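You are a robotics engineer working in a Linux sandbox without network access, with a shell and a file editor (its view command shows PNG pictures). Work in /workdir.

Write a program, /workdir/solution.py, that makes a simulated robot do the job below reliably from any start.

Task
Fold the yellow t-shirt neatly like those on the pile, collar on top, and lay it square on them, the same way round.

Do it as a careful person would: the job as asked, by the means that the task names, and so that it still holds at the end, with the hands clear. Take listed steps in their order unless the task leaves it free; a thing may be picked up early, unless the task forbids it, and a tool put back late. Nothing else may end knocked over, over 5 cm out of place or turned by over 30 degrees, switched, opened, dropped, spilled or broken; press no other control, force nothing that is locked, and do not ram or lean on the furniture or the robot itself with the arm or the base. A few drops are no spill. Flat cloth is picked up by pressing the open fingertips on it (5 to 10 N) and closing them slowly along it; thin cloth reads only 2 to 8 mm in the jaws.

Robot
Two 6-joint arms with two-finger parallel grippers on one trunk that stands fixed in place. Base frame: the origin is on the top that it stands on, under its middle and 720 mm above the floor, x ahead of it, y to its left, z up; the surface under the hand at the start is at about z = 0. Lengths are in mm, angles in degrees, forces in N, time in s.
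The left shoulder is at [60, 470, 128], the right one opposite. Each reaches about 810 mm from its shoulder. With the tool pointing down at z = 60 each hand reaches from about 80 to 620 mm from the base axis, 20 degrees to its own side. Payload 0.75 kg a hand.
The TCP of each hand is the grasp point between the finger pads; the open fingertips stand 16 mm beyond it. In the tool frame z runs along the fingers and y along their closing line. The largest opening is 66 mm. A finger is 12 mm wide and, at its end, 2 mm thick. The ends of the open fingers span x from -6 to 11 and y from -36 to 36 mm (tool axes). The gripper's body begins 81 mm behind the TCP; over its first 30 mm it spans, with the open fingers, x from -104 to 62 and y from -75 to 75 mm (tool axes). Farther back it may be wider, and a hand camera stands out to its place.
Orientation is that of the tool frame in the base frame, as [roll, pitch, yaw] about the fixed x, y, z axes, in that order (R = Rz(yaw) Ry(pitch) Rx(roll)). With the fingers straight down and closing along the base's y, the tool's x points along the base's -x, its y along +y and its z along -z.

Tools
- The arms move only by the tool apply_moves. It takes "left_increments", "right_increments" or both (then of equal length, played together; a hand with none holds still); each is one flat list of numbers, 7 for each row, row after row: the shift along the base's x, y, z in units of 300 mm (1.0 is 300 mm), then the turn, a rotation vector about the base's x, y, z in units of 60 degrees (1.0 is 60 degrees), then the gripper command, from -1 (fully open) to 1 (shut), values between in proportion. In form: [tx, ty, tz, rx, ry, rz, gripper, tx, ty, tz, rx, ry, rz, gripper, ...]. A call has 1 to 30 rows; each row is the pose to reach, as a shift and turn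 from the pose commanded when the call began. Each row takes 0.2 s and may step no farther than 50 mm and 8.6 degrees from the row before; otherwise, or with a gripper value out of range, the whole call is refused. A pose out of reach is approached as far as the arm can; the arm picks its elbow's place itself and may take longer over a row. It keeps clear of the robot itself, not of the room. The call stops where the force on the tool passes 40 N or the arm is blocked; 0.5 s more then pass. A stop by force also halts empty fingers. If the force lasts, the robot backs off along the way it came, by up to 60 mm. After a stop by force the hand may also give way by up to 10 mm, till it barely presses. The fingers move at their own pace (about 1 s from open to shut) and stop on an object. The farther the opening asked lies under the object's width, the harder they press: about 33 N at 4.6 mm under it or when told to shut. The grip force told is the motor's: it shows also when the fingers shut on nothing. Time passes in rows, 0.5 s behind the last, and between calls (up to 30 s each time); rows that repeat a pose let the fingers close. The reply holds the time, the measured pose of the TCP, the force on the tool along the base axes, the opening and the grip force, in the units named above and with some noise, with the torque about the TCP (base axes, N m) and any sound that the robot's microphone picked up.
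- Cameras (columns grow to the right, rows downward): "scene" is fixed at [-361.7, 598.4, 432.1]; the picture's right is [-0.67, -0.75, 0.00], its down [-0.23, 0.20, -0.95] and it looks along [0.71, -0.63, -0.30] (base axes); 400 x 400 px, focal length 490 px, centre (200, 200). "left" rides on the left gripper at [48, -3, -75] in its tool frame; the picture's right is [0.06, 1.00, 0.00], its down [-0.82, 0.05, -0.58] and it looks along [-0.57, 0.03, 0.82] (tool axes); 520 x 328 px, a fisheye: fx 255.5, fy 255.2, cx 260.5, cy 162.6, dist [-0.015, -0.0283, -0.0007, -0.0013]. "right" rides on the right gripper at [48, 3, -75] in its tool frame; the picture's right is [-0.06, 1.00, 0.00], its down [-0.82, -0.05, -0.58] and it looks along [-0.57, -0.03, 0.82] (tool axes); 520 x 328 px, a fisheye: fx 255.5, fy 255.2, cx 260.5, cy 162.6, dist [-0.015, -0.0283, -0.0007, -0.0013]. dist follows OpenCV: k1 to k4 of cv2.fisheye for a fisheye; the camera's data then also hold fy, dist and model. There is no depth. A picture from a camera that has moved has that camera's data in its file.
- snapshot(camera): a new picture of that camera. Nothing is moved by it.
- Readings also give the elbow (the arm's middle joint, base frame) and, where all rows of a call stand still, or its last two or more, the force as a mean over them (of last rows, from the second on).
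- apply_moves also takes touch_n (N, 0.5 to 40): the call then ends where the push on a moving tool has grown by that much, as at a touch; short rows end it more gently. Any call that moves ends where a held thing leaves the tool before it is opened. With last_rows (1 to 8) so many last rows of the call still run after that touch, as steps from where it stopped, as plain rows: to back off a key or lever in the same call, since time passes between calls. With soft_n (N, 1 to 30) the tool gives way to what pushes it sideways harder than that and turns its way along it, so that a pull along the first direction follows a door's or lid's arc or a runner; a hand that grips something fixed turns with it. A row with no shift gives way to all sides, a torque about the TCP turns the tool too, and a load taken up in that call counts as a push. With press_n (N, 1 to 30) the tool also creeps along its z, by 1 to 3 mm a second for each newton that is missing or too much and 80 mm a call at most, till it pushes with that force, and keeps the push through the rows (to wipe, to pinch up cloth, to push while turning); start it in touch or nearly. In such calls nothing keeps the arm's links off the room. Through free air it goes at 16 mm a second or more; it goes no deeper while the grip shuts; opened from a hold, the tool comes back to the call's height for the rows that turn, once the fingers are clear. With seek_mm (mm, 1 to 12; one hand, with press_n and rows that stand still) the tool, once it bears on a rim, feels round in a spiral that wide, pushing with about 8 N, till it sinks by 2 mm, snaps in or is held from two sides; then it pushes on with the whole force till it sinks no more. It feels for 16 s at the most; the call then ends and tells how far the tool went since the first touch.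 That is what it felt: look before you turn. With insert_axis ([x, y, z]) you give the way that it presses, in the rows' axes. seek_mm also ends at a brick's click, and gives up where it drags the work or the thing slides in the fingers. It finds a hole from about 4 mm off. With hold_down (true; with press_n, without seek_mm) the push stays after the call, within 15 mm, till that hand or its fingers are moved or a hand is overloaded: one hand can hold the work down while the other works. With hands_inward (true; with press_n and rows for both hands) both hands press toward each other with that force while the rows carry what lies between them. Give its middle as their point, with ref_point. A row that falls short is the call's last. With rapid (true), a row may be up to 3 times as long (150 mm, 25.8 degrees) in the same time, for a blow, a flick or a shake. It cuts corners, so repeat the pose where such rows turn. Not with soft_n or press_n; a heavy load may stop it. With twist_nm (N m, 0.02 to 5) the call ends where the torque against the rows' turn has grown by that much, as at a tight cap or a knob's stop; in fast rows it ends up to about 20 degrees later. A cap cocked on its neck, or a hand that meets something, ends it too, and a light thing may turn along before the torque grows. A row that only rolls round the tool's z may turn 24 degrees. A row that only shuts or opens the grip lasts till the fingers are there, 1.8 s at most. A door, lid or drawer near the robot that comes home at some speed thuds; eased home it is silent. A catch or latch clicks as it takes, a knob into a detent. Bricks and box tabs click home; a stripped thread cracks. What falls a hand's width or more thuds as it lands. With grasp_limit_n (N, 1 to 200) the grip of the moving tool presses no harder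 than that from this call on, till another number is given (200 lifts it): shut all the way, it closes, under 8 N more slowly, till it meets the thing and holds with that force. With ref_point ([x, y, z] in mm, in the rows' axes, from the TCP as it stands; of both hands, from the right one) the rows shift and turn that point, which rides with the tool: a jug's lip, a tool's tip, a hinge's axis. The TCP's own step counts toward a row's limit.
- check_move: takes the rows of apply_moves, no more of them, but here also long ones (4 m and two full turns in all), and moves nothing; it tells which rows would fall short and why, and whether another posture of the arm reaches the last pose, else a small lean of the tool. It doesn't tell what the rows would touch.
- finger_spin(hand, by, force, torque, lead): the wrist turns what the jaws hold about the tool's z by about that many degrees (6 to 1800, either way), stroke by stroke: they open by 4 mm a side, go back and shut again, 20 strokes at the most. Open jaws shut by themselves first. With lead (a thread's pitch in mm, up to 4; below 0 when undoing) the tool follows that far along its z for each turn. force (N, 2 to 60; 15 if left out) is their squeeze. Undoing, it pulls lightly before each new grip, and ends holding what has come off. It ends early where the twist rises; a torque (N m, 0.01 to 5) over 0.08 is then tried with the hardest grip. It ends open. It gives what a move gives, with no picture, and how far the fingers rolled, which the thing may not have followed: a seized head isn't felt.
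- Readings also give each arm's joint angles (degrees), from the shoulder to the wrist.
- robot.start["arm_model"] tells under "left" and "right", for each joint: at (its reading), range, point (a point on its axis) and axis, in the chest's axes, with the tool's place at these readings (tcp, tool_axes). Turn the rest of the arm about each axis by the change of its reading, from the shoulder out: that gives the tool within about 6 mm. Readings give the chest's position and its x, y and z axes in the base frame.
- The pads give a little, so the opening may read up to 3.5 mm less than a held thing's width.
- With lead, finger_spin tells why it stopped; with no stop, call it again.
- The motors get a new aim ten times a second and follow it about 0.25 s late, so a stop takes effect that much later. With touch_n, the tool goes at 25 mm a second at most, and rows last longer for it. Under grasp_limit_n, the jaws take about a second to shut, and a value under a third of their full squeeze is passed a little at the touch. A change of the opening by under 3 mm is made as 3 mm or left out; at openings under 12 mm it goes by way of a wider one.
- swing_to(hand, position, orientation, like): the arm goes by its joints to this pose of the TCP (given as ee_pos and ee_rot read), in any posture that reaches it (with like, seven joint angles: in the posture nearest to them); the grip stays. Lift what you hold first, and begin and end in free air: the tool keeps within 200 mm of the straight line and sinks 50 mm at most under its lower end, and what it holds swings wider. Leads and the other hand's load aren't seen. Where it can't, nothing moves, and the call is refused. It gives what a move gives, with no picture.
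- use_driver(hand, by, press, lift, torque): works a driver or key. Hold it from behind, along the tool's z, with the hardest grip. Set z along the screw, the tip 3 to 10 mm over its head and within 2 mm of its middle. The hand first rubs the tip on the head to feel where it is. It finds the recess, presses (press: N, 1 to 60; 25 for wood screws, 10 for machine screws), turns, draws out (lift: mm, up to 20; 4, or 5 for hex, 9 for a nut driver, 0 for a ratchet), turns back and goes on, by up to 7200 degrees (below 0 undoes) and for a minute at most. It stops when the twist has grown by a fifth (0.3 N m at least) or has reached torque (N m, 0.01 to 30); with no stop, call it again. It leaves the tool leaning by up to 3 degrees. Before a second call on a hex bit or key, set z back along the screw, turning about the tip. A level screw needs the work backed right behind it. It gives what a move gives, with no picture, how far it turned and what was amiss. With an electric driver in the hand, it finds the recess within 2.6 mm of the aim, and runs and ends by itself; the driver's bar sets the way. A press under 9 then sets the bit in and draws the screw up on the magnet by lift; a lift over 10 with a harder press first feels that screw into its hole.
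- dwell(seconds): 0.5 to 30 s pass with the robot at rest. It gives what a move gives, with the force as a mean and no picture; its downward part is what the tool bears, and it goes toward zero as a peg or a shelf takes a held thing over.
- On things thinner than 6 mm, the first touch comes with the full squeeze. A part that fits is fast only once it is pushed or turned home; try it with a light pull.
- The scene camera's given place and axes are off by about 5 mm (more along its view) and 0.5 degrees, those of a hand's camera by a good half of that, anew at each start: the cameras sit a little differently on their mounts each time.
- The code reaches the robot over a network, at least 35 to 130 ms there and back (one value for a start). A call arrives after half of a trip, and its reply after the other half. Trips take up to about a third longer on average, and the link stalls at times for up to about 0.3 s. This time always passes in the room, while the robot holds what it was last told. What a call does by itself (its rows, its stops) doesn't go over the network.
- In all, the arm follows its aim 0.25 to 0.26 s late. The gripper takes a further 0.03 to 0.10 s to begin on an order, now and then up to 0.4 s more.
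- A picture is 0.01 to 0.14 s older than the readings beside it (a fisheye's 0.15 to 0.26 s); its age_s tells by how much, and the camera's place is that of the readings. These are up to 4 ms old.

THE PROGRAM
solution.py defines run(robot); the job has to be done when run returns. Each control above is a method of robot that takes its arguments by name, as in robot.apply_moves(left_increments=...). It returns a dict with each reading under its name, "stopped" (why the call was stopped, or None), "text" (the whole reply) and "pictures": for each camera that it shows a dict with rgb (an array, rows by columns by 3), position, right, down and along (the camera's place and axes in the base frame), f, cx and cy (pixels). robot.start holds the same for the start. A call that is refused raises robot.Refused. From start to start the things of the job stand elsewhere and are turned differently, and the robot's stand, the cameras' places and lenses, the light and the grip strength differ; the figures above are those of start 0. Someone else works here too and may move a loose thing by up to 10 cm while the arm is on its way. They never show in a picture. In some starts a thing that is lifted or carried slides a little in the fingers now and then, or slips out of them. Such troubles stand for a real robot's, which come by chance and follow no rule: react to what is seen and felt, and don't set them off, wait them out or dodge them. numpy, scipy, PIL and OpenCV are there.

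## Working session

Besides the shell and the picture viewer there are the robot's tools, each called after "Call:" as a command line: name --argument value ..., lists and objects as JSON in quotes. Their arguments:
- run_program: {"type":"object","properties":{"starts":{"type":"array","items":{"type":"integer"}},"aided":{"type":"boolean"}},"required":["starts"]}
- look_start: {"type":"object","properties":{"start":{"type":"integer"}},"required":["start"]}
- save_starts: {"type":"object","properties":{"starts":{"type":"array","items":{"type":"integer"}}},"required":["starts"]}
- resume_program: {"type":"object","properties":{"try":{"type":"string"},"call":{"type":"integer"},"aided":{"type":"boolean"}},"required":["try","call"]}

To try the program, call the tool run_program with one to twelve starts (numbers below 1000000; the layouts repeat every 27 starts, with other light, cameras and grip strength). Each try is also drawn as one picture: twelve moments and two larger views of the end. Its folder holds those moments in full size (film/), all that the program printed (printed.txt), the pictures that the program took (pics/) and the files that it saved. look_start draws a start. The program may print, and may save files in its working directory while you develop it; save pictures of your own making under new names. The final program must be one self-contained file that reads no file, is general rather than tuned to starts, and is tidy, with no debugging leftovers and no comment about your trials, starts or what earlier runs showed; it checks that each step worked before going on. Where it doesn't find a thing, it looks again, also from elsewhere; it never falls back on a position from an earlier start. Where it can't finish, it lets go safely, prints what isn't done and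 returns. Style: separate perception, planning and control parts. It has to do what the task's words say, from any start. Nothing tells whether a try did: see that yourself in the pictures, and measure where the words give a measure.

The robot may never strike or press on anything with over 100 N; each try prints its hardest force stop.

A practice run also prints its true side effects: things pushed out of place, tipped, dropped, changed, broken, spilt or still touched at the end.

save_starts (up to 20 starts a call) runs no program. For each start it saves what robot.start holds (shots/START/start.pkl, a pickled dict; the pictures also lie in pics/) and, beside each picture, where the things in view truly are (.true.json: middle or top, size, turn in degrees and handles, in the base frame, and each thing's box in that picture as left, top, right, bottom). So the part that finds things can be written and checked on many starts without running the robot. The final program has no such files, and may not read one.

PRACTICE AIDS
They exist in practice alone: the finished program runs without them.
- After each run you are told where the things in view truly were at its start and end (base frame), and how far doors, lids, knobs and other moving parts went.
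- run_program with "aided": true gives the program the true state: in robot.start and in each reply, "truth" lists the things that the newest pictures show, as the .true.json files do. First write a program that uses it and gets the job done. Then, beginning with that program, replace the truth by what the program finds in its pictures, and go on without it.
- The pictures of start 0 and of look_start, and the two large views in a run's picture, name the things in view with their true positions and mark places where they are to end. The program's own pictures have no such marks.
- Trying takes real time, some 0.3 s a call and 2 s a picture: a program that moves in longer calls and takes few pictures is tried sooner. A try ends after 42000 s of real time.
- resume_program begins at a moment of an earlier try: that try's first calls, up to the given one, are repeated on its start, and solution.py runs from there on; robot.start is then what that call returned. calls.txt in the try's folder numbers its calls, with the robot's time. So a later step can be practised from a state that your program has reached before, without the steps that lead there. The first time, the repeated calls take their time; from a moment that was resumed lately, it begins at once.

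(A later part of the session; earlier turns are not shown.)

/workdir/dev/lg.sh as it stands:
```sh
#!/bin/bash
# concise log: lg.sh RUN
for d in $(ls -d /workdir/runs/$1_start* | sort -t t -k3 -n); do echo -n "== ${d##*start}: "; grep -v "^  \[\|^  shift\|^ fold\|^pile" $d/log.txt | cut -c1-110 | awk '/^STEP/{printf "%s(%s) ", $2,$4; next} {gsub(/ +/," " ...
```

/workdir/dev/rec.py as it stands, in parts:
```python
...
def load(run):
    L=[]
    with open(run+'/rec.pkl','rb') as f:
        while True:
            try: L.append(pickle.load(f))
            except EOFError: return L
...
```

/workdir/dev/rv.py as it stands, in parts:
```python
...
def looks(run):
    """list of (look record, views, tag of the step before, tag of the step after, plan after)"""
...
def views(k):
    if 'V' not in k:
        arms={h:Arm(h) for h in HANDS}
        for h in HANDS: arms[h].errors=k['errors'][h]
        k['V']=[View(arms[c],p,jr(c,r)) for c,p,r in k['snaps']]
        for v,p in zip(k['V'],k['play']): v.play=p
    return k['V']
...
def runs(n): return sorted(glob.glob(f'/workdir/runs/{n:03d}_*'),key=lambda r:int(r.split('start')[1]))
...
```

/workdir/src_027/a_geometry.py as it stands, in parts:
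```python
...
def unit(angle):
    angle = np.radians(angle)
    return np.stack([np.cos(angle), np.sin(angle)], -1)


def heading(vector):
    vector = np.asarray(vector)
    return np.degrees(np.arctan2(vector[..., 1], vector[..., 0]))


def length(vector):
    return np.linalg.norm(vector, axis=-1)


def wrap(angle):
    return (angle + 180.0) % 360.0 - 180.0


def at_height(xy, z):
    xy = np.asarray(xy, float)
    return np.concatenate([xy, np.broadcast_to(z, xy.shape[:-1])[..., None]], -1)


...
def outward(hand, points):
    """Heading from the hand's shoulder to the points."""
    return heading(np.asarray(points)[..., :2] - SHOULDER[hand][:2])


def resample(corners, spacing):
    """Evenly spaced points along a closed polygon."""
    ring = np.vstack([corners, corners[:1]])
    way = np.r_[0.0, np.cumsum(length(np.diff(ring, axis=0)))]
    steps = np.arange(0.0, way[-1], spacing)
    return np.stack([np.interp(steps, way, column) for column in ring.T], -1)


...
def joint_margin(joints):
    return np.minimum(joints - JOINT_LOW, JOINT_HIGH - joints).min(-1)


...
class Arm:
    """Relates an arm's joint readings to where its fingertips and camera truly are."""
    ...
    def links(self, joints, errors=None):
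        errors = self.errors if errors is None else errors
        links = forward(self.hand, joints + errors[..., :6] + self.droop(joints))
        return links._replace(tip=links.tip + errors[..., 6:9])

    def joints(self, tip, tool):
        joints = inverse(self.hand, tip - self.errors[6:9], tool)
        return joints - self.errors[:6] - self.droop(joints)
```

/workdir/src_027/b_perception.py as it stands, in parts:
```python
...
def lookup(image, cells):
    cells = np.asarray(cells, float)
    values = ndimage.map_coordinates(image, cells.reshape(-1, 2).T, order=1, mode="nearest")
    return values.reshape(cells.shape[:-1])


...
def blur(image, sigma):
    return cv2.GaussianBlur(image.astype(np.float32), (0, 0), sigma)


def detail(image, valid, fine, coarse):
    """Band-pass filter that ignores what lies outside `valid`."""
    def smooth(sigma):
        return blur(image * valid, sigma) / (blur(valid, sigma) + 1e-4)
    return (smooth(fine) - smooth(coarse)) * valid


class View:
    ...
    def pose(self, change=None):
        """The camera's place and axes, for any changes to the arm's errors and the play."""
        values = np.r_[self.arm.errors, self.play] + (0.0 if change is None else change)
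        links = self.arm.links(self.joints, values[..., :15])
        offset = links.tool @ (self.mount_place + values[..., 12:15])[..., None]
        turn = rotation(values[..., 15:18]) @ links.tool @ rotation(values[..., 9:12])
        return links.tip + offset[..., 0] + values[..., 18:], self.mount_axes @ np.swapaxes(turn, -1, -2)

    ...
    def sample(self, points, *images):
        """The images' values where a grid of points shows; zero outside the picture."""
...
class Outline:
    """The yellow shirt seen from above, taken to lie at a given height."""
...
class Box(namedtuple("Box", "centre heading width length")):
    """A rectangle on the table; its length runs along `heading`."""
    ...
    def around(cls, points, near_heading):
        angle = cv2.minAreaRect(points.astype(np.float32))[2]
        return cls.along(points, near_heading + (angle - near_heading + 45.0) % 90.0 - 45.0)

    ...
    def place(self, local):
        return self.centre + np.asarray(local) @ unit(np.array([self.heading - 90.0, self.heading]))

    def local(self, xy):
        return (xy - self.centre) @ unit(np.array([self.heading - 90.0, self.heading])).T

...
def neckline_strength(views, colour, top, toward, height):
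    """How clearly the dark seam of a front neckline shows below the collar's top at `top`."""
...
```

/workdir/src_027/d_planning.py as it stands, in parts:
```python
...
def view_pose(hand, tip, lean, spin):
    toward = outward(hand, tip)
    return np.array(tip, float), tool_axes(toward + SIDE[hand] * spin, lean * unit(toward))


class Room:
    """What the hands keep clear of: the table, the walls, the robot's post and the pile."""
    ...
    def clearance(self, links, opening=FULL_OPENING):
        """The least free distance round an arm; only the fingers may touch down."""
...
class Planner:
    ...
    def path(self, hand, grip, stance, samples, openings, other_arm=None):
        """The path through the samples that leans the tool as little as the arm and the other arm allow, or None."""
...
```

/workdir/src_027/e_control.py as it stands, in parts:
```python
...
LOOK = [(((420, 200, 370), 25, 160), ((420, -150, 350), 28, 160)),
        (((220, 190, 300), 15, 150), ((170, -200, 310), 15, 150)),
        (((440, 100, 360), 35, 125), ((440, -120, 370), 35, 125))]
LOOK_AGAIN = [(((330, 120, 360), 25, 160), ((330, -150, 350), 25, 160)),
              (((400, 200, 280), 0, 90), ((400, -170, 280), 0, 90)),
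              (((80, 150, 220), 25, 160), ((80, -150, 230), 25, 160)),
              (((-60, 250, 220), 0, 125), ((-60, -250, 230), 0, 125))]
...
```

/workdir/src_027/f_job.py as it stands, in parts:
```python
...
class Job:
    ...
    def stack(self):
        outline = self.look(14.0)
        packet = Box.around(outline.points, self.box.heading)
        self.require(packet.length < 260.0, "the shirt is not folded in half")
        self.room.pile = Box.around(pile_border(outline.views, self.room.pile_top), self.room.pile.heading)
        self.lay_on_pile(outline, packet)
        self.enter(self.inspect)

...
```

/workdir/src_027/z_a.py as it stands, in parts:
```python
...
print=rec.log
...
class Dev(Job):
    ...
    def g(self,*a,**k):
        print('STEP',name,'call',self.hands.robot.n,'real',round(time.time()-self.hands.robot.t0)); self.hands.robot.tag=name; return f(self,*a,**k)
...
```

View /workdir/pics/a.png

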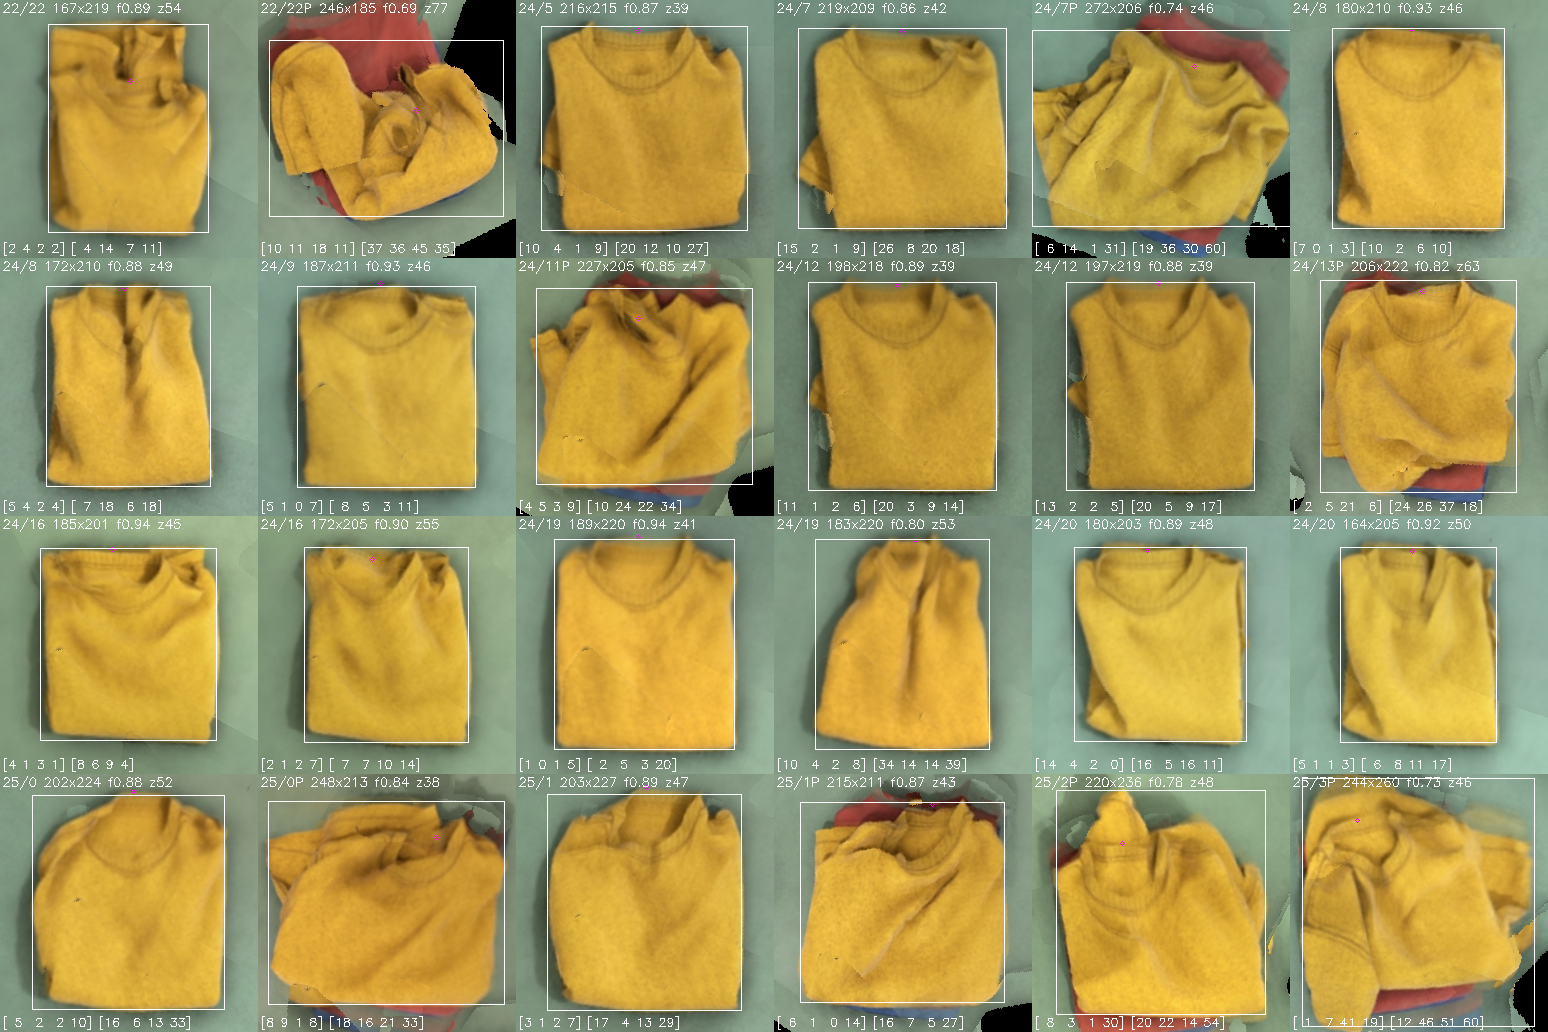

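View /workdir/pics/b.png

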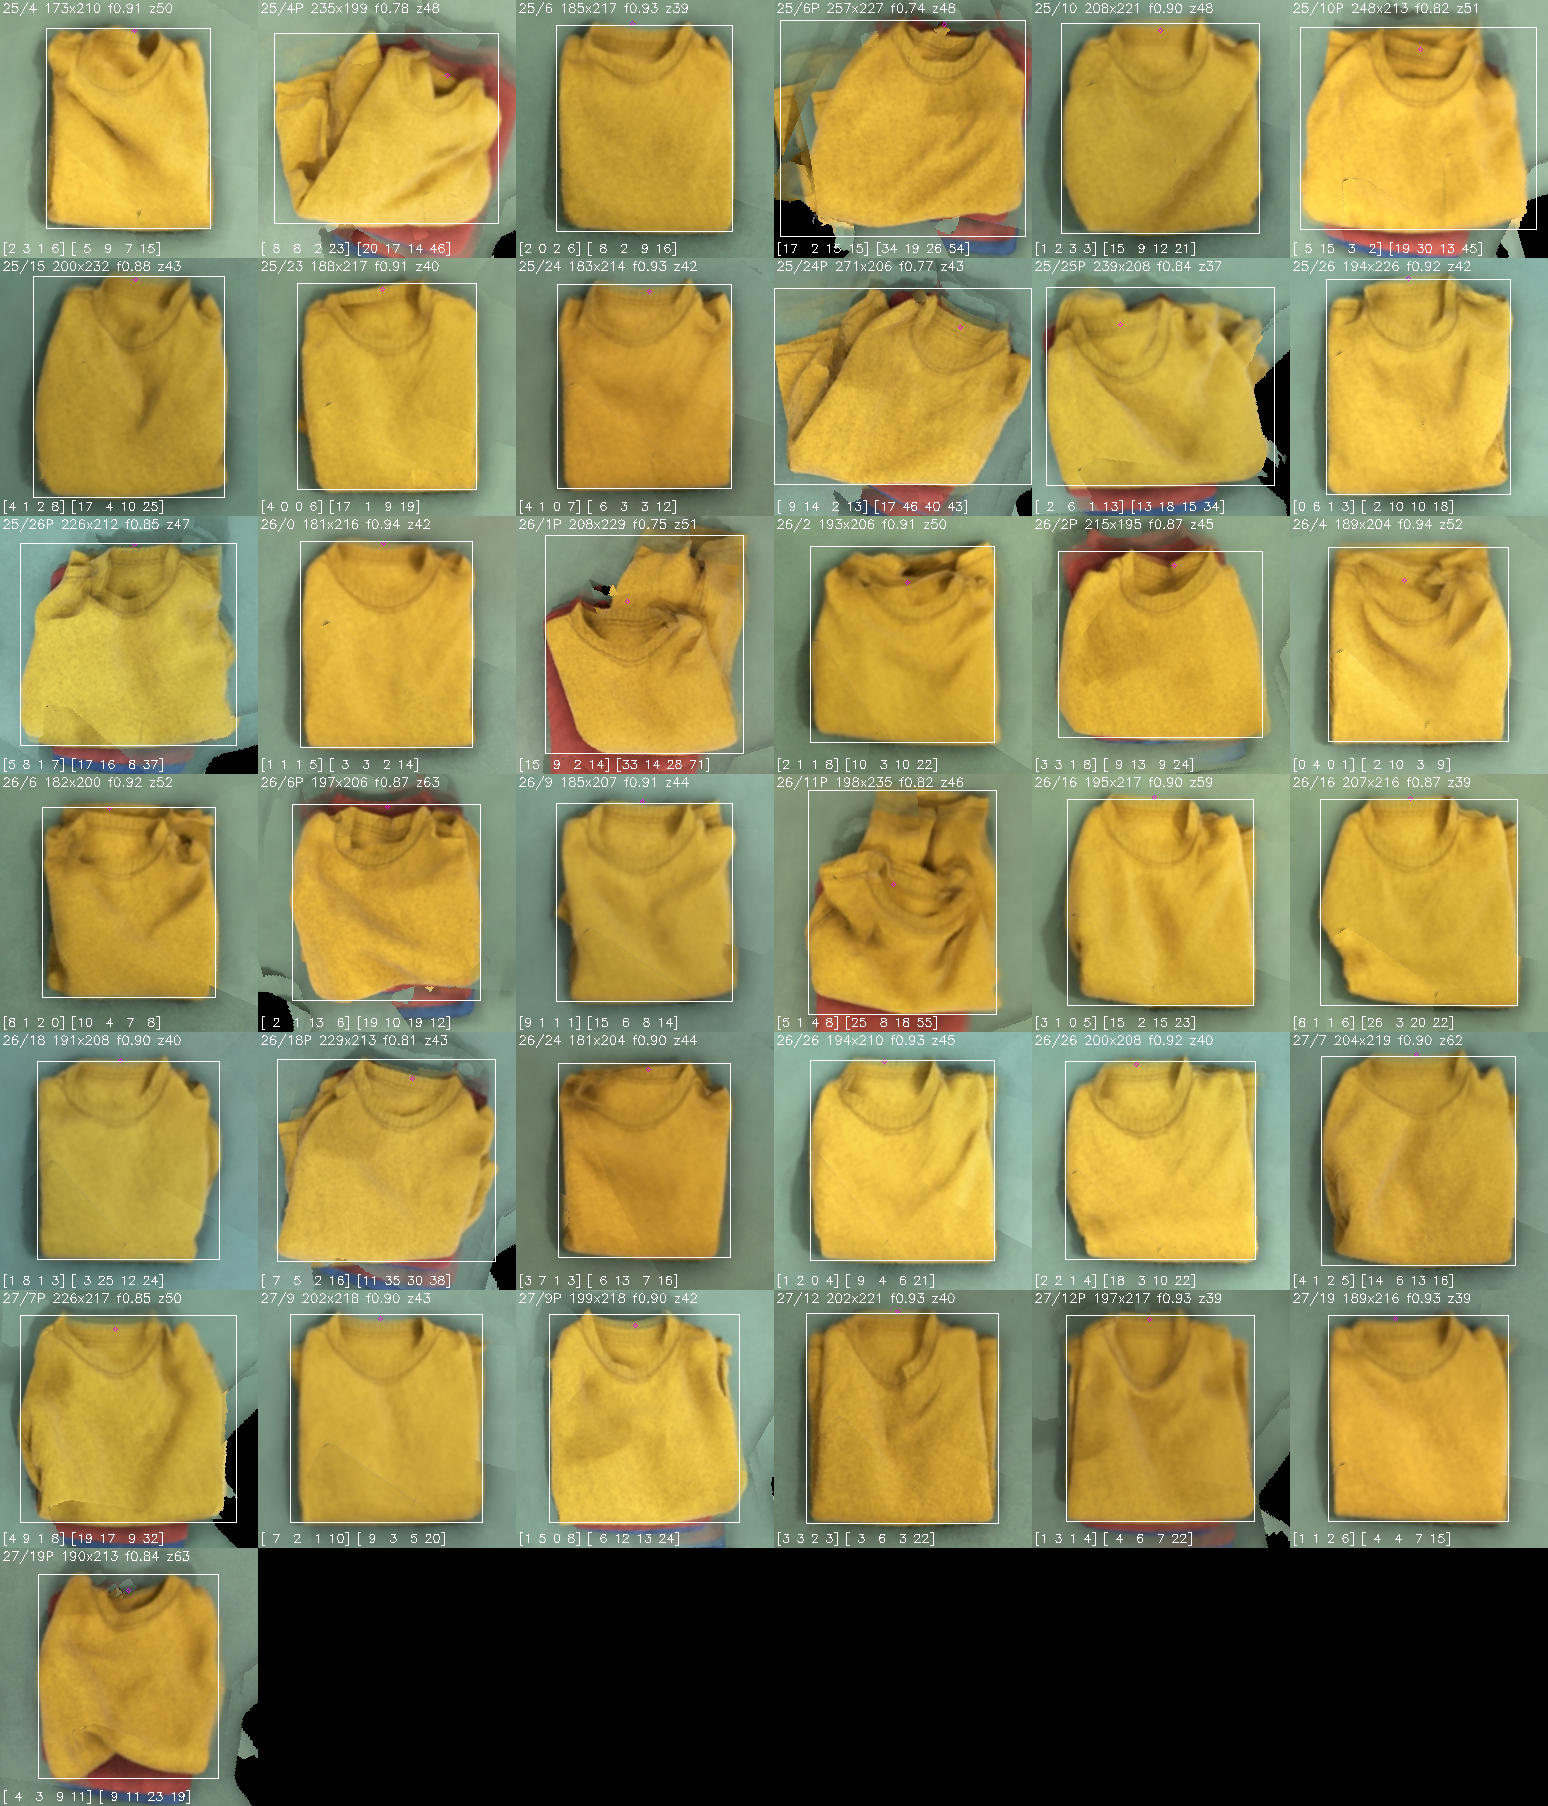

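```bash
cd /workdir; cat dev/feas2.py | head -40; cat > /tmp/k2.py <<'E'
import sys,pickle; sys.path.insert(0,'/workdir/dev')
from rv import *
K=pickle.load(open('/tmp/packets.pkl','rb')); V=views(K[-3])
v=[v for v in V if v.arm.hand=='right'][0]; fing=np.all([~u.open for u in V if u.arm.hand=='right'],0)
LY=pickle.load(open('/workdir/dev/layouts.pkl','rb')); print(type(LY),LY[0] if not isinstance(LY,dict) else next(iter(LY.items())))
E
python3 /tmp/k2.py | cut -c1-400
```

```text
import sys; sys.path.insert(0,'/workdir/dev')
import core,rec,builtins
rec.log=builtins.print; rec.dump=lambda x:None
exec(open('/workdir/src/z_a.py').read(),core.__dict__)
core.print=lambda *a:None if a[0] in('STEP','  shift',' strip',' packet') else builtins.print(*a)
import feas; from feas import *
import types
def chain(i):
    feas.Job=core.Dev; job=make(i); job.hands.robot=types.SimpleNamespace(n=0,t0=0,tag=''); job.setup(i); f=job.placement.frame; shift=(0,-5)
    o=O(Shape(f.place(shift),f.heading,FOLDS).distance(GRID,SHIRT)<0); tryit(job,job.fold_half,o,o.long_box(f.heading))
    if 1:
        g=Shape(f.place(np.add(shift,[0,110])),f.heading,FOLDS+[(90.,-6.)])
        o=O(g.distance(GRID,SHIRT)<0); tryit(job,job.lay_on_pile,o,Box.around(o.points,f.heading-180))
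    return f'{i:2d}'+' |'.join(job.out)
if __name__=='__main__':
    from multiprocessing import Pool
    with Pool(2) as P:
        for s in P.map(chain,eval(sys.argv[1]) if len(sys.argv)>1 else list(core.VARIANTS)): print(s)
<class 'dict'> (6, ((array([ 135.9, -157.5]), 0.0, np.float64(180.0), np.float64(221.83957441303963)), np.float64(38.0), (array([[ 0. , -1. ],
       [ 0. , -1. ],
       [ 0.1, -1. ],
       [ 0.1, -1. ],
       [ 0.1, -1. ],
       [ 0.2, -1. ],
       [ 0.2, -1. ],
       [ 0.2, -1. ],
       [ 0.3, -1. ],
       [ 0.3, -1. ],
       [ 0.3, -0.9],
       [ 0.4, -0.9],
       [ 0.4, -0.9],
       [ 0.4, -0.9],
       [ 0.5, -0.9],
       [ 0.5, -0.9],
       [ 0.5, -0.8],
       [ 0.6, -0.8],
       [ 0.6, -0.8],
       [ 0.6, -0.8],
       [ 0.6, -0.8],
       [ 0.7, -0.7],
       [ 0.7, -0.7],
       [ 0.7, -0.7],
       [ 0.7, -0.7],
       [ 0.8, -0.6],
       [ 0.8, -0.6],
       [ 0.8, -0.6],
       [ 0.8, -0.6],
       [ 0.8, -0.5],
       [ 0.9, -0.5],
       [ 0.9, -0.5],
       [ 0.9, -0.4],
       [ 0.9, -0.4],
       [ 0.9, -0.4],
       [ 0.9, -0.3],
       [ 1. , -0.3],
       [ 1. , -0.3],
       [ 1. , -0.2],
       [ 1. , -0.2],
       [ 1. , -0.2],
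       [ 1. , -0.1],
       [ 1. , -0.1],
       [ 1. , -0.1],
       [ 1. , -0. ],
       [ 1. ,  0. ],
       [ 1. ,  0. ],
       [ 1. ,  0.1],
       [ 1. ,  0.1],
       [ 1. ,  0.1],
       [ 1. ,  0.2],
       [ 1. ,  0.2],
       [ 1. ,  0.2],
       [ 1. ,  0.3],
       [ 1. ,  0.3],
       [ 0.9,  0.3],
       [ 0.9,  0.4],
       [ 0.9,  0.4],
       [ 0.9,  0.4],
       [ 0.9,  0.5],
       [ 0.9,  0.5],
       [ 0.8,  0.5],
       [ 0.8,  0.6],
       [ 0.8,  0.6],
       [ 0.8,  0.6],
       [ 0.8,  0.6],
       [ 0.7,  0.7],
       [ 0.7,  0.7],
       [ 0.7,  0.7],
       [ 0.7,  0.7],
       [ 0.6,  0.8],
       [ 0.6,  0.8],
       [ 0.6,  0.8],
       [ 0.6,  0.8],
       [ 0.5,  0.8],
       [ 0.5,  0.9],
       [ 0.5,  0.9],
       [ 0.4,  0.9],
       [ 0.4,  0.9],
       [ 0.4,  0.9],
       [ 0.3,  0.9],
       [ 0.3,  1. ],
       [ 0.3,  1. ],
       [ 0.2,  1. ],
       [ 0.2,  1. ],
       [ 0.2,  1. ],
       [ 0.1,  1. ],
       [ 0.1,  1. ],
       [ 0.1,  1. ],
       [ 0. ,  1. ],
       [ 0. ,  1. ]]), array([640. , 664.1, 687.4, 709.9, 731.5, 752.3, 772.1, 790.9, 808.8, 825.8, 841.7, 856.6, 870.4, 883.2, 894.9, 905.5, 915. , 923.4, 930.7, 936.8, 941.8, 945.7, 948.4, 950. , 950.7, 950.1, 948.5,
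       945.6, 941.6, 936.5, 930.2, 922.8, 914.3, 904.6, 893.9, 882. , 869.1, 855.1, 840.1, 824.1, 807. , 789. , 770. , 750.1, 729.2, 710. , 726.7, 747.6, 767.5, 786.5, 804.6, 821.6, 837.7, 852.7,
       866.7, 879.7, 891.5, 902.3, 912. , 920.6, 928. , 934.4, 939.6, 943.6, 946.5, 948.2, 948.8, 948.2, 946.6, 943.8, 939.9, 934.9, 928.7, 921.3, 912.9, 903.3, 892.7, 880.9, 868.1, 854.2, 839.3,
       823.4, 806.4, 788.5, 769.6, 749.8, 729.1, 707.4, 685. , 661.6, 637.5])), {'left': array([-0. , -0.3,  0.1,  0.2,  2.8,  6.4, -0.4,  0.4, -0.8,  0.2, -0.3,  0. ,  2.6,  1.9, -0.3]), 'right': array([-0.7, -0.3,  0.4,  3.2,  1.7,  0.5,  0.4, -0.4, -0.1, -0.1, -0.2,  0. , -1. , -2. , -0.9])}, 's/025_start6'))
```

```bash
cd /workdir; cat dev/feas.py | head -50; cat > /tmp/k2.py <<'E'
import sys,pickle,itertools; sys.path.insert(0,'/workdir/dev')
from rv import *
K=pickle.load(open('/tmp/packets.pkl','rb')); V=views(K[-3])
import copy
v=copy.copy([v for v in V if v.arm.hand=='right'][0]); fing=np.all([~u.open for u in V if u.arm.hand=='right'],0); v.open=~fing; v.arm=Arm('right'); v.play=np.zeros(6)
LY=pickle.load(open('/workdir/dev/layouts.pkl','rb')); res=[]
for z,lean,spin,d,s in itertools.product((250,290,330),(5,15,25,35),(160,125,90,0),(-60,-30,0,30,60,90),(-30,0,30)):
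    row=[]
    for i in (0,5,6,14,15,22,19):
        p=Box(*LY[i][0]); t=outward('right',p.centre); tip=at_height(p.centre+d*unit(t)+s*unit(t+90),z)
        v.joints=v.arm.joints(*view_pose('right',tip,lean,spin)); room=Room(); room.pile,room.pile_top=p,80.
        ok=joint_margin(v.joints)>2 and room.clearance(v.arm.links(v.joints))>0
        G=at_height(p.place(np.moveaxis(np.mgrid[-125:126:10.,-140:141:10.],0,-1)),56.)
        row.append([ok,v.sample(G,v.open)[0].mean(),*(v.pose()[0][:2]-p.centre)@unit(np.array([t,t+90])).T,v.pose()[0][2]])
    row=np.array(row,float)
    if row[:,0].all() and row[:,1].min()>.9: res.append((z,lean,spin,d,s,row[:,1].min().round(2),row[:,2:].mean(0).round()))
for r in sorted(res,key=lambda r:-r[5])[:45]: print(*r)
E
python3 /tmp/k2.py | cut -c1-400
```

```text
import sys,pickle,time; sys.path.insert(0,'/workdir/dev')
from core import *
LAY=pickle.load(open('/workdir/dev/layouts.pkl','rb'))
class O(Outline):
    def __init__(s,mask): s.mask=mask; s.field=CELL*signed_distance(mask); s.points=resample(border(mask),4.); s.centre=GRID[mask].mean(0)
def show(plan):
    d=''
    for h,p in plan.paths.items():
        ln=np.degrees(np.arccos(np.clip(-p.tools[:,2,2],-1,1))); sk=wrap(2*(heading(p.tools[0][:,1])-plan.grips[h].closing))/2
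        d+=f' {h[0]} sk{sk:3.0f} lean {ln[0]:2.0f}/{ln[plan.rests[1]]:2.0f}/{ln[plan.rests[-2]]:2.0f}'
    return d
def make(i):
    class R: start=pickle.load(open('/workdir/shots/0/start.pkl','rb'))
    job=Job(R); p,job.room.pile_top,job.room.walls,err,_=LAY[i]; job.room.pile=Box(*p)
    for h in HANDS: job.hands.arms[h].errors=err[h]
    job.placement=choose_placement(job.room,180.); job.out=[]
    def carry(plan,o): job.out.append(show(plan)); job.plan=plan
    job.hands.carry=carry; return job
def tryit(job,f,*a):
    t=time.time()
    try: f(*a)
    except Unreachable: job.out.append(' UNREACHABLE'.ljust(45))
    job.out[-1]+=f' {time.time()-t:2.0f}s'
FOLDS=[(1.,88.),(179.,88.)]
def chain(i,half=None,stack=None,shift=(0,-5)):
    job=make(i); f=job.placement.frame
    if half: job.HALF=half
    if stack: job.STACK=stack
    o=O(Shape(f.place(shift),f.heading,FOLDS).distance(GRID,SHIRT)<0); tryit(job,job.fold_half,o,o.long_box(f.heading))
    drawn=job.HALF[3]-SAG; g=Shape(f.place(np.add(shift,[0,drawn-8])),f.heading,FOLDS+[(90.,-6.)])
    o=O(g.distance(GRID,SHIRT)<0); tryit(job,job.lay_on_pile,o,Box.around(o.points,f.heading-180))
    return f'{i:2d}'+' |'.join(job.out)
if __name__=='__main__':
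    from multiprocessing import Pool
    L=eval(sys.argv[1]); a=eval(sys.argv[2]) if len(sys.argv)>2 else ()
    with Pool(2) as P:
        for s in P.starmap(chain,[(i,*a) for i in L]): print(s)
330 5 160 60 0 0.94 [ 98.  14. 424.]
330 5 160 60 30 0.94 [ 97.  47. 424.]
330 5 160 90 0 0.94 [128.  14. 424.]
330 5 160 90 30 0.94 [127.  47. 424.]
330 5 160 60 -30 0.93 [ 99. -20. 424.]
330 5 125 60 30 0.93 [ 78.  70. 423.]
330 5 160 30 30 0.92 [ 67.  48. 424.]
330 5 160 90 -30 0.92 [129. -19. 424.]
290 5 160 60 0 0.91 [ 98.  14. 384.]
290 5 160 60 30 0.91 [ 97.  47. 384.]
290 5 160 90 0 0.91 [128.  14. 384.]
330 5 160 30 0 0.91 [ 68.  14. 424.]
330 5 125 30 30 0.91 [ 48.  70. 423.]
330 5 125 90 30 0.91 [109.  70. 423.]
330 15 160 60 0 0.91 [ 81.  14. 429.]
330 15 160 60 30 0.91 [ 80.  46. 429.]
290 5 160 60 -30 0.9 [ 99. -20. 384.]
290 5 160 90 30 0.9 [127.  47. 384.]
290 5 125 60 30 0.9 [ 78.  70. 383.]
```

```bash
cd /workdir; cat > /tmp/k2.py <<'E'
import sys,pickle,itertools; sys.path.insert(0,'/workdir/dev')
from rv import *
K=pickle.load(open('/tmp/packets.pkl','rb')); V=views(K[-3])
import copy
v=copy.copy([v for v in V if v.arm.hand=='right'][0]); fing=np.all([~u.open for u in V if u.arm.hand=='right'],0); v.open=~ndimage.binary_dilation(fing,iterations=10); v.arm=Arm('right'); v.play=np.zeros(6)
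LY=pickle.load(open('/workdir/dev/layouts.pkl','rb')); res={}
edge=resample(np.array([[1,1],[1,-1],[-1,-1],[-1,1]])*[100.,115.],40.)
def score(st,hand='right',L=(0,5,6,14,15,22,21,12)):
    row=[]
    for i in L:
        p=Box(*LY[i][0]); tip,lean,spin=st(p)
        v.joints=v.arm.joints(*view_pose('right',tip,lean,spin)); room=Room(); room.pile,room.pile_top=p,80.
        if not(joint_margin(v.joints)>3 and room.clearance(v.arm.links(v.joints))>0): return None
        G=at_height(p.place(edge),56.)[None]; way=v.pose()[0]-G[0]
        row.append(np.where(v.sample(G,v.open)[0][0]>.99,np.degrees(np.arccos(way[:,2]/length(way))),60))
    return np.array(row)
for z,lean,spin,dx,dy in itertools.product((330,),(0,15,30,45),(160,90,0),(-80,0,80),(-60,0,60)):
    s=score(lambda p:(at_height(p.centre+[dx,dy],z),lean,spin))
    if s is not None: res[z,lean,spin,dx,dy]=s
print(len(res))
old=np.min([s for s in (score(lambda p:st[1]) for st in LOOK+LOOK_AGAIN) if s is not None],0); print('old',old.max(1),old.mean())
for n in(2,3):
    for c in sorted(itertools.combinations(res,n),key=lambda c:(np.min([res[k] for k in c],0)**3).mean())[:4]:
        b=np.min([res[k] for k in c],0); print(c,b.max(1),b.mean().round(1))
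E
python3 /tmp/k2.py | cut -c1-400
```

```text
26
old [31.4 28.3 23.9 40.4 33.7 37.8 37.1 33.8] 18.183901168401555
((330, 0, 160, -80, 60), (330, 0, 90, 80, 0)) [27.8 30.3 29.5 30.4 27.3 28.9 28.8 26.9] 16.6
((330, 0, 90, 80, 0), (330, 15, 90, -80, 60)) [30.2 25.4 28.1 60.  30.  24.4 24.4 29.5] 16.3
((330, 15, 160, 80, 60), (330, 15, 90, -80, 60)) [29.1 29.1 27.1 60.  29.  28.1 28.2 28.5] 15.4
((330, 0, 160, -80, 0), (330, 15, 160, 80, 60)) [27.  29.1 27.1 28.6 29.  28.1 28.2 28.5] 16.7
((330, 0, 160, -80, 60), (330, 0, 90, -80, 0), (330, 0, 90, 80, 0)) [24.5 24.5 22.3 24.5 24.1 22.4 25.8 23.9] 13.7
((330, 0, 160, -80, 0), (330, 0, 90, 80, 0), (330, 15, 160, 0, 60)) [26.6 23.5 22.3 23.7 24.  22.4 22.  23.4] 14.2
((330, 0, 160, 80, 60), (330, 0, 90, 80, 0), (330, 15, 90, -80, 60)) [27.8 23.4 22.3 35.9 24.  22.4 22.  23.4] 13.9
((330, 0, 160, 0, 60), (330, 0, 90, 80, 0), (330, 15, 90, -80, 60)) [30.2 23.4 22.3 28.9 24.  22.4 22.  23.4] 14.0
```

```bash
cd /workdir; cat > /tmp/k3.py <<'E'
import sys,pickle; sys.path.insert(0,'/workdir/dev')
from rv import *
K=pickle.load(open('/tmp/packets.pkl','rb'))
def neck(views,colour,top,toward,height,power=2):
    patch = at_height(Box(top, toward, 0.0, 0.0).place(np.moveaxis(np.mgrid[-90:91:2.0, -120:21:2.0], 0, -1)), height)
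    grain, total = 0.0, 1e-6
    for view in views:
        image, valid = view.sample(patch, view.brightness, getattr(view, colour) & view.open)
        valid = ndimage.binary_erosion(valid > 0.99, iterations=2)
        weight = valid * view.weight(patch) ** power
        grain, total = grain + weight * detail(image, valid, 1.0, 4.0), total + weight
    s=np.linspace(-1,1,41)
    x,y,w,d,t=(g.ravel()[:,None] for g in np.meshgrid(np.arange(-40,41,2.),np.arange(-84,-45,2.),(32,38,44),(14,20,26,32),(-6,0,6)))
    curve=np.stack([x+w*s+90,y+120+d*np.abs(s)**2.3+t*s],-1)
    dark=np.percentile(-lookup(grain/total,curve/2),35,axis=1); i=dark.argmax()
    return round(100*dark[i],1),*(int(a[i,0]) for a in(x,y,w,d))
for k in K:
    V=views(k); p=Box(*k['pile']); h=k['top']+14. if k['on'] else 14.
    o=Outline(V,h); B=Box.around(o.points,p.heading if k['on'] else -62.)
    if o.area/B.width/B.length<.84: continue
    n=B.local(np.array(k['truth']['neck'][:2])); top=B.place([0,B.length/2])
    print(k['name'].ljust(7),'truth',str(round(n[0])).rjust(3),*[str(neck(V,'yellow',top,B.heading,h+dh,pw)).replace('np.float64','').ljust(28) for dh,pw in((6,2),(6,6))],'null',neck(V,'yellow',B.place([0,-B.length/2]),B.heading+180,h+6,6)[0],neck(V,'yellow',B.place([0,0]),B.heading,h+6,6)[0])
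E
python3 /tmp/k3.py | sed 's/np.float32//g'
```

```text
22/22   truth   2 ((1.9), -28, -84, 32, 14)    ((1.9), -26, -84, 32, 32)    null 0.4 0.8
24/5    truth  -7 ((6.2), -2, -68, 38, 20)     ((6.2), -8, -68, 32, 14)     null 0.8 1.0
24/7    truth   0 ((3.4), 4, -68, 44, 26)      ((4.1), 6, -68, 44, 26)      null 0.8 0.4
24/8    truth  -8 ((2.6), 4, -72, 44, 32)      ((3.9), 4, -68, 38, 14)      null 0.4 0.4
24/8    truth  -5 ((0.8), -20, -58, 32, 26)    ((1.7), -20, -62, 32, 32)    null 0.3 0.4
24/9    truth  -6 ((4.8), 0, -66, 38, 20)      ((5.0), 2, -66, 32, 14)      null 0.6 0.4
24/11P  truth  -6 ((12.1), -4, -46, 32, 20)    ((11.0), -2, -46, 32, 20)    null 2.4 4.0
24/12   truth  -5 ((4.9), 4, -64, 32, 14)      ((5.3), 2, -64, 38, 20)      null 0.7 0.5
24/12   truth  -2 ((4.2), 4, -68, 32, 20)      ((4.9), -2, -66, 32, 14)     null 0.9 0.8
24/16   truth -17 ((3.2), -36, -48, 32, 26)    ((3.9), -12, -64, 32, 14)    null 1.3 1.4
24/16   truth -15 ((5.1), -16, -56, 32, 32)    ((5.2), -16, -56, 32, 26)    null 1.2 1.5
24/19   truth  -6 ((4.1), 2, -68, 32, 14)      ((4.6), 0, -68, 38, 20)      null 0.5 0.9
24/20   truth -13 ((4.4), -14, -68, 38, 20)    ((4.4), -14, -68, 38, 20)    null 0.4 0.4
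24/20   truth  -6 ((2.0), -8, -74, 32, 32)     ((2.1), -6, -74, 32, 32)     null 0.7 0.7
25/0    truth   5 ((3.9), -4, -80, 32, 14)     ((4.5), -6, -78, 32, 14)     null 1.0 0.5
25/0P   truth  53 ((6.7), 34, -58, 32, 14)     ((7.6), 24, -60, 38, 14)     null 2.2 3.0
25/1    truth   2 ((6.0), 8, -50, 32, 20)      ((5.3), 6, -50, 32, 20)      null 1.7 1.3
25/1P   truth  31 ((8.9), -2, -56, 32, 14)     ((10.1), 4, -54, 32, 14)     null 1.4 1.5
25/4    truth   6 ((2.8), 12, -52, 32, 32)     ((3.7), -2, -66, 32, 14)     null 2.6 1.4
25/6    truth -12 ((4.9), -6, -58, 38, 14)     ((5.1), -6, -58, 38, 14)     null 1.0 0.8
25/10   truth  -1 ((4.0), 0, -72, 38, 20)      ((4.4), 4, -70, 38, 20)      null 2.4 2.3
25/15   truth   7 ((4.2), 14, -74, 32, 20)     ((4.2), 12, -76, 32, 20)     null 0.5 0.8
25/23   truth  -5 ((4.0), 0, -74, 44, 26)      ((4.3), 0, -70, 44, 20)      null 0.7 0.5
25/24   truth   5 ((3.9), -4, -60, 44, 20)     ((5.1), -4, -60, 44, 20)     null 0.6 0.4
25/25P  truth -42 ((2.0), -34, -76, 32, 20)    ((1.9), -40, -46, 38, 14)    null 1.5 1.2
25/26   truth -10 ((3.5), -6, -70, 38, 14)     ((4.7), -6, -70, 38, 14)     null 0.1 0.6
25/26P  truth   6 ((7.1), 0, -70, 38, 20)      ((7.5), -6, -70, 38, 20)     null 0.7 0.9
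26/0    truth  -4 ((5.2), 0, -70, 32, 14)      ((5.4), -8, -70, 38, 20)     null 0.8 0.6
26/2    truth   5 ((4.8), 12, -78, 32, 14)     ((5.2), 14, -78, 32, 14)     null 1.4 1.8
26/2P   truth  14 ((2.9), -10, -46, 32, 14)    ((4.1), -12, -46, 32, 14)    null 1.2 0.6
26/4    truth -15 ((5.0), 18, -46, 32, 20)     ((5.9), 18, -46, 32, 20)     null 2.2 1.4
26/6    truth -21 ((2.3), 40, -48, 32, 26)     ((3.0), -6, -70, 44, 26)     null 0.9 0.5
26/6P   truth   1 ((4.7), -22, -64, 32, 14)    ((4.6), -22, -64, 32, 14)    null 3.8 3.6
26/9    truth  -2 ((3.9), 0, -70, 44, 26)      ((4.1), -6, -70, 32, 14)     null 1.0 0.8
26/16   truth  -7 ((3.5), 4, -68, 32, 14)      ((4.3), 0, -68, 32, 14)      null 0.2 0.6
26/16   truth  -8 ((3.6), -8, -74, 44, 32)     ((4.4), -12, -72, 38, 20)    null 1.9 1.7
26/18   truth  -9 ((3.3), -16, -66, 44, 26)    ((3.8), -16, -66, 44, 26)    null 0.3 0.3
26/24   truth   4 ((4.3), -2, -68, 32, 14)     ((5.3), -10, -68, 32, 14)    null 1.5 0.4
26/26   truth -19 ((5.5), -6, -72, 32, 14)     ((5.8), -6, -72, 38, 20)     null 1.5 2.0
26/26   truth -25 ((6.0), -14, -76, 38, 20)    ((6.1), -26, -74, 44, 26)    null 0.8 1.0
27/7    truth  -2 ((3.7), 8, -58, 38, 20)      ((3.9), 2, -60, 32, 14)      null 0.7 2.1
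27/7P   truth -14 ((4.3), -14, -62, 32, 20)    ((4.3), -14, -62, 32, 20)    null 0.6 1.5
27/9    truth  -7 ((4.2), -4, -68, 32, 14)     ((4.2), -4, -68, 32, 14)     null 0.3 0.4
27/9P   truth  -9 ((4.2), -16, -52, 32, 32)    ((4.6), -8, -68, 32, 20)     null 1.9 1.0
27/12   truth  -6 ((4.6), -4, -74, 32, 26)     ((5.8), -4, -76, 32, 26)     null 0.9 0.7
27/12P  truth -11 ((5.0), -12, -74, 32, 32)    ((4.8), -10, -74, 32, 26)    null 0.9 0.9
27/19   truth -24 ((4.3), -2, -64, 38, 20)     ((4.4), -2, -64, 38, 20)     null 1.0 0.6
27/19P  truth   0 ((3.3), -4, -54, 32, 32)     ((3.2), -4, -54, 32, 32)     null 1.6 1.7
```

```bash
cd /workdir; cat > /tmp/k4.py <<'E'
import sys,pickle; sys.path.insert(0,'/workdir/dev')
from rv import *
exec(open('/tmp/k3.py').read().split('for k in K')[0].split("'rb'))")[1])
def one(r):
    out=[]
    try: K=looks(r)
    except Exception: return ''
    if not K or not K[0]['truth']: return ''
    for i,k in enumerate(K):
        if k['before'] in('lay_by_hem','lay_by_ends') and K[i-1]['before']!=k['before']:
            C=np.array(k['truth']['own_corners'])[:,:2]; n=np.array(k['truth']['neck'][:2]); t=heading(n-C[:2].mean(0)); side=np.sign(wrap(heading(C[1]-C[0])-t)); V=views(k)
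            top=n+9*unit(t); out.append(f"{k['before'][7:]}{side:+.0f} {100*neckline_strength(V,'yellow',top,t,3.):.1f}>{neck(V,'yellow',top,t,3.,6)[0]:.1f}")
    k=K[0]; p=Box(*k['pile']); V=views(k)
    out.append('pile '+' '.join(f"{neck(V,'coloured',b.place([0,b.length/2]),b.heading,k['top'],6)[0]:.1f}" for b in(p,Box(p.centre,p.heading+90,p.length,p.width),p._replace(heading=p.heading+180),Box(p.centre,p.heading-90,p.length,p.width))))
    return r[-11:]+' '+' | '.join(out)
from multiprocessing import Pool
with Pool(2) as P: print(*[s for s in P.map(one,runs(24)+runs(25)+runs(27)) if s],sep='\n')
E
python3 /tmp/k4.py; dev/lg.sh 027 | cut -c1-330
```

```text
/024_start5 ends-1 2.5>4.1 | hem+1 0.6>1.1 | pile 3.2 0.8 0.8 1.0
/024_start7 ends-1 0.2>0.9 | hem+1 0.8>1.5 | pile 3.2 0.9 0.9 1.1
/024_start8 ends-1 -0.1>0.7 | hem+1 0.5>1.4 | pile 2.7 0.9 0.7 0.9
/024_start9 ends-1 0.3>0.5 | hem+1 1.0>2.8 | pile 3.0 1.5 0.8 0.9
024_start11 ends-1 -0.7>2.9 | hem+1 1.3>1.9 | pile 4.5 0.8 0.9 0.9
024_start12 ends-1 0.1>0.7 | hem+1 1.2>1.8 | pile 2.8 0.9 0.8 0.9
024_start13 ends-1 -0.1>0.4 | hem+1 0.6>1.2 | pile 3.4 0.9 0.7 0.9
024_start14 ends-1 2.4>5.8 | hem+1 0.4>1.3 | pile 3.7 0.8 0.7 0.9
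024_start16 ends-1 0.2>0.5 | hem+1 0.5>1.4 | pile 2.8 0.9 0.9 0.8
024_start18 ends-1 0.1>0.5 | hem+1 3.2>4.0 | ends+1 3.5>5.1 | pile 3.6 0.6 0.9 1.0
024_start19 ends-1 0.4>0.8 | hem+1 0.7>1.5 | pile 3.1 0.8 1.0 0.7
024_start20 ends-1 15.4>26.0 | hem+1 0.6>1.5 | pile 2.5 1.0 0.8 0.7
/025_start0 ends-1 0.1>0.4 | hem+1 0.9>2.1 | pile 3.2 0.9 0.9 0.8
/025_start1 ends-1 2.0>3.7 | hem+1 0.2>1.3 | pile 5.0 0.8 1.0 0.9
/025_start2 ends-1 0.2>1.1 | hem+1 0.8>1.4 | pile 2.7 1.9 0.7 0.9
/025_start3 ends-1 0.1>1.1 | hem+1 0.1>1.2 | pile 3.0 1.2 1.0 1.0
/025_start4 ends-1 0.4>1.1 | hem+1 0.1>0.9 | pile 2.8 0.8 0.6 0.8
/025_start6 ends-1 1.2>2.2 | hem+1 0.5>1.5 | pile 3.0 1.9 0.9 1.5
025_start10 ends-1 0.2>0.5 | hem+1 1.5>2.3 | pile 3.9 0.9 0.6 0.7
025_start15 ends-1 -0.1>1.0 | hem+1 0.7>1.8 | pile 3.0 0.8 0.8 1.0
025_start23 ends-1 -0.0>0.6 | hem+1 0.4>1.5 | pile 2.8 0.8 0.8 0.9
025_start24 ends-1 1.0>1.4 | hem+1 0.3>0.7 | pile 2.7 1.7 1.1 1.0
025_start25 ends-1 0.0>0.4 | hem+1 1.3>1.8 | pile 3.0 0.7 0.8 0.8
025_start26 ends-1 0.0>0.5 | hem+1 0.7>1.4 | pile 4.2 0.9 1.2 0.9
/027_start0 ends-1 -0.1>0.5 | hem+1 1.4>1.7 | pile 3.0 0.8 0.8 0.8
/027_start3 ends-1 1.2>2.2 | hem+1 0.7>1.7 | pile 3.5 1.2 1.1 1.1
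/027_start5 ends-1 2.4>3.4 | hem+1 0.1>0.6 | pile 3.1 0.8 0.8 0.8
/027_start6 ends-1 -0.0>0.8 | hem+1 -0.1>1.5 | pile 2.8 1.9 0.9 1.3
/027_start7 ends-1 0.1>0.6 | hem+1 0.3>0.8 | pile 3.1 1.0 1.1 1.1
/027_start9 ends-1 4.5>6.9 | hem+1 -0.0>1.5 | pile 3.0 1.7 0.8 0.9
027_start12 ends-1 0.1>0.7 | hem+1 0.1>1.0 | pile 3.2 1.0 0.8 0.9
027_start14 ends-1 -0.2>0.5 | hem+1 0.5>0.7 | pile 3.6 0.8 0.7 0.9
027_start17 ends-1 0.9>2.0 | hem+1 0.5>1.0 | pile 3.2 0.7 0.8 1.3
027_start19 ends-1 -0.3>0.9 | hem+1 0.3>0.9 | pile 2.5 0.9 0.7 1.0
027_start22 ends-1 -0.2>0.5 | hem+1 1.5>2.4 | pile 3.0 0.9 0.7 0.9
027_start24 ends-1 0.1>0.4 | hem+1 0.4>0.9 | pile 2.5 1.8 1.2 0.9
== 0: |VARIANT 11.0 3.0 15.0 74.0 0.8 6.0 -1.0| drag(55) lay_by_ends(89) lay_by_hem(111) 
== 3: |VARIANT 8.0 3.0 35.0 62.0 0.8 6.0 -2.2| drag(54) lay_by_ends(87) lay_by_hem(110) 
== 5: |VARIANT 11.0 0.0 35.0 74.0 0.0 6.0 -2.2| drag(54) lay_by_ends(75) lay_by_hem(98) lay_by_hem(133) |SETBACK the shirt is no longer where it was seen| 
== 6: |VARIANT 8.0 3.0 15.0 74.0 0.8 0.0 -2.2| drag(54) lay_by_ends(87) lay_by_hem(121) 
== 7: |VARIANT 8.0 0.0 35.0 62.0 0.8 6.0 -1.0| drag(54) lay_by_ends(87) lay_by_hem(109) fold_side(144) fold_side(174) fold_half(205) | strip [378.8 74.5 119. 190.5 433.9]| lay_on_pile(239) | packet [384.8 70.8 -60.8 204.2 219.3]| |on the pile: [8.2 9.9] [ 0. 226.4 217.4 2.2]| 
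== 9: |VARIANT 8.0 0.0 15.0 74.0 0.0 6.0 -2.2| drag(54) lay_by_ends(87) lay_by_hem(109) fold_side(143) fold_side(173) fold_half(203) | strip [373. 73. 118. 191.2 434.6]| lay_on_pile(238) | packet [389.8 56. -72.8 202.3 217.8]| |on the pile: [3.4 7.2] [ -2.5 199.1 218.5 1.5]| 
== 12: |VARIANT 11.0 0.0 15.0 62.0 0.8 0.0 -2.2| drag(54) lay_by_ends(87) lay_by_hem(109) fold_side(144) fold_side(174) fold_half(205) | strip [380.1 73.6 119.1 200.6 441.4]| lay_on_pile(238) | packet [384.1 68.8 -62.5 201.7 220.6]| |on the pile: [1.8 9.8] [ -0.4 197.3 216.8 -1.1]| 
== 14: |VARIANT 11.0 3.0 15.0 62.0 0.0 6.0 -1.0| drag(54) lay_by_ends(75) lay_by_hem(98) 
== 17: |VARIANT 11.0 3.0 35.0 62.0 0.0 0.0 -2.2| drag(54) lay_by_ends(87) lay_by_hem(109) 
== 19: |VARIANT 8.0 3.0 35.0 74.0 0.0 0.0 -1.0| drag(54) lay_by_ends(87) lay_by_hem(109) fold_side(143) fold_side(173) fold_half(203) | strip [359.5 53.7 115.5 178.6 441.1]| lay_on_pile(238) | packet [378. 37.1 -75.1 188.9 216.4]| |on the pile: [0.2 2.6] [ 5.8 189.5 213.3 2. ]| 
== 22: |VARIANT 11.0 0.0 35.0 74.0 0.8 0.0 -1.0| drag(54) lay_by_ends(87) lay_by_hem(109) 
== 24: |VARIANT 8.0 0.0 15.0 62.0 0.0 0.0 -1.0| drag(54) lay_by_ends(87) lay_by_hem(109) 
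```

```bash
cd /workdir; cat > /tmp/k5.py <<'E'
import sys,pickle; sys.path.insert(0,'/workdir/dev')
from rv import *
exec(open('/tmp/k3.py').read().split('for k in K')[0].split("'rb'))")[1])
def one(r):
    out=[]
    try: K=looks(r)
    except Exception: return ''
    for i,k in enumerate(K):
        T=k.get('truth')
        if T and 'neck' in T and T.get('lies_open',0)>.88 and K[i-1]['before']!=k['before']:
            C=np.array(T['own_corners'])[:,:2]; n=np.array(T['neck'][:2]); t=heading(n-C[:2].mean(0)); side=np.sign(wrap(heading(C[1]-C[0])-t))
            if length(n-C[:2].mean(0))<385 or (side>0 and r>'/workdir/runs/024'): continue
            try: V=views(k)
            except Exception: continue
            top=n+9*unit(t); out.append(f"{k['before'][7:]}{side:+.0f} {100*neckline_strength(V,'yellow',top,t,3.):.1f}>{neck(V,'yellow',top,t,3.,6)[0]:.1f}")
    return r[-11:]+' '+' | '.join(out) if out else ''
from multiprocessing import Pool
R=sorted(glob.glob('/workdir/runs/0*_start*'))
with Pool(2) as P: S=[s for s in P.map(one,R) if s]
print(*[s for s in S if '-1 ' in s],sep='\n'); print(len(S),sorted(float(p.split()[-1].split('>')[0]) for s in S for p in s.split('|') if '+1' in p)[-12:],sorted(float(p.split('>')[1]) for s in S for p in s.split('|') if '+1' in p)[-12:])
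E
timeout 570 python3 /tmp/k5.py
```

```text
13 [0.0, 0.1, 0.1, 0.1, 0.1, 0.1, 0.2, 0.3, 0.4, 0.5, 0.7, 0.8] [0.5, 0.5, 0.5, 0.7, 0.8, 0.9, 1.1, 1.1, 1.1, 1.4, 1.5, 2.2]
```

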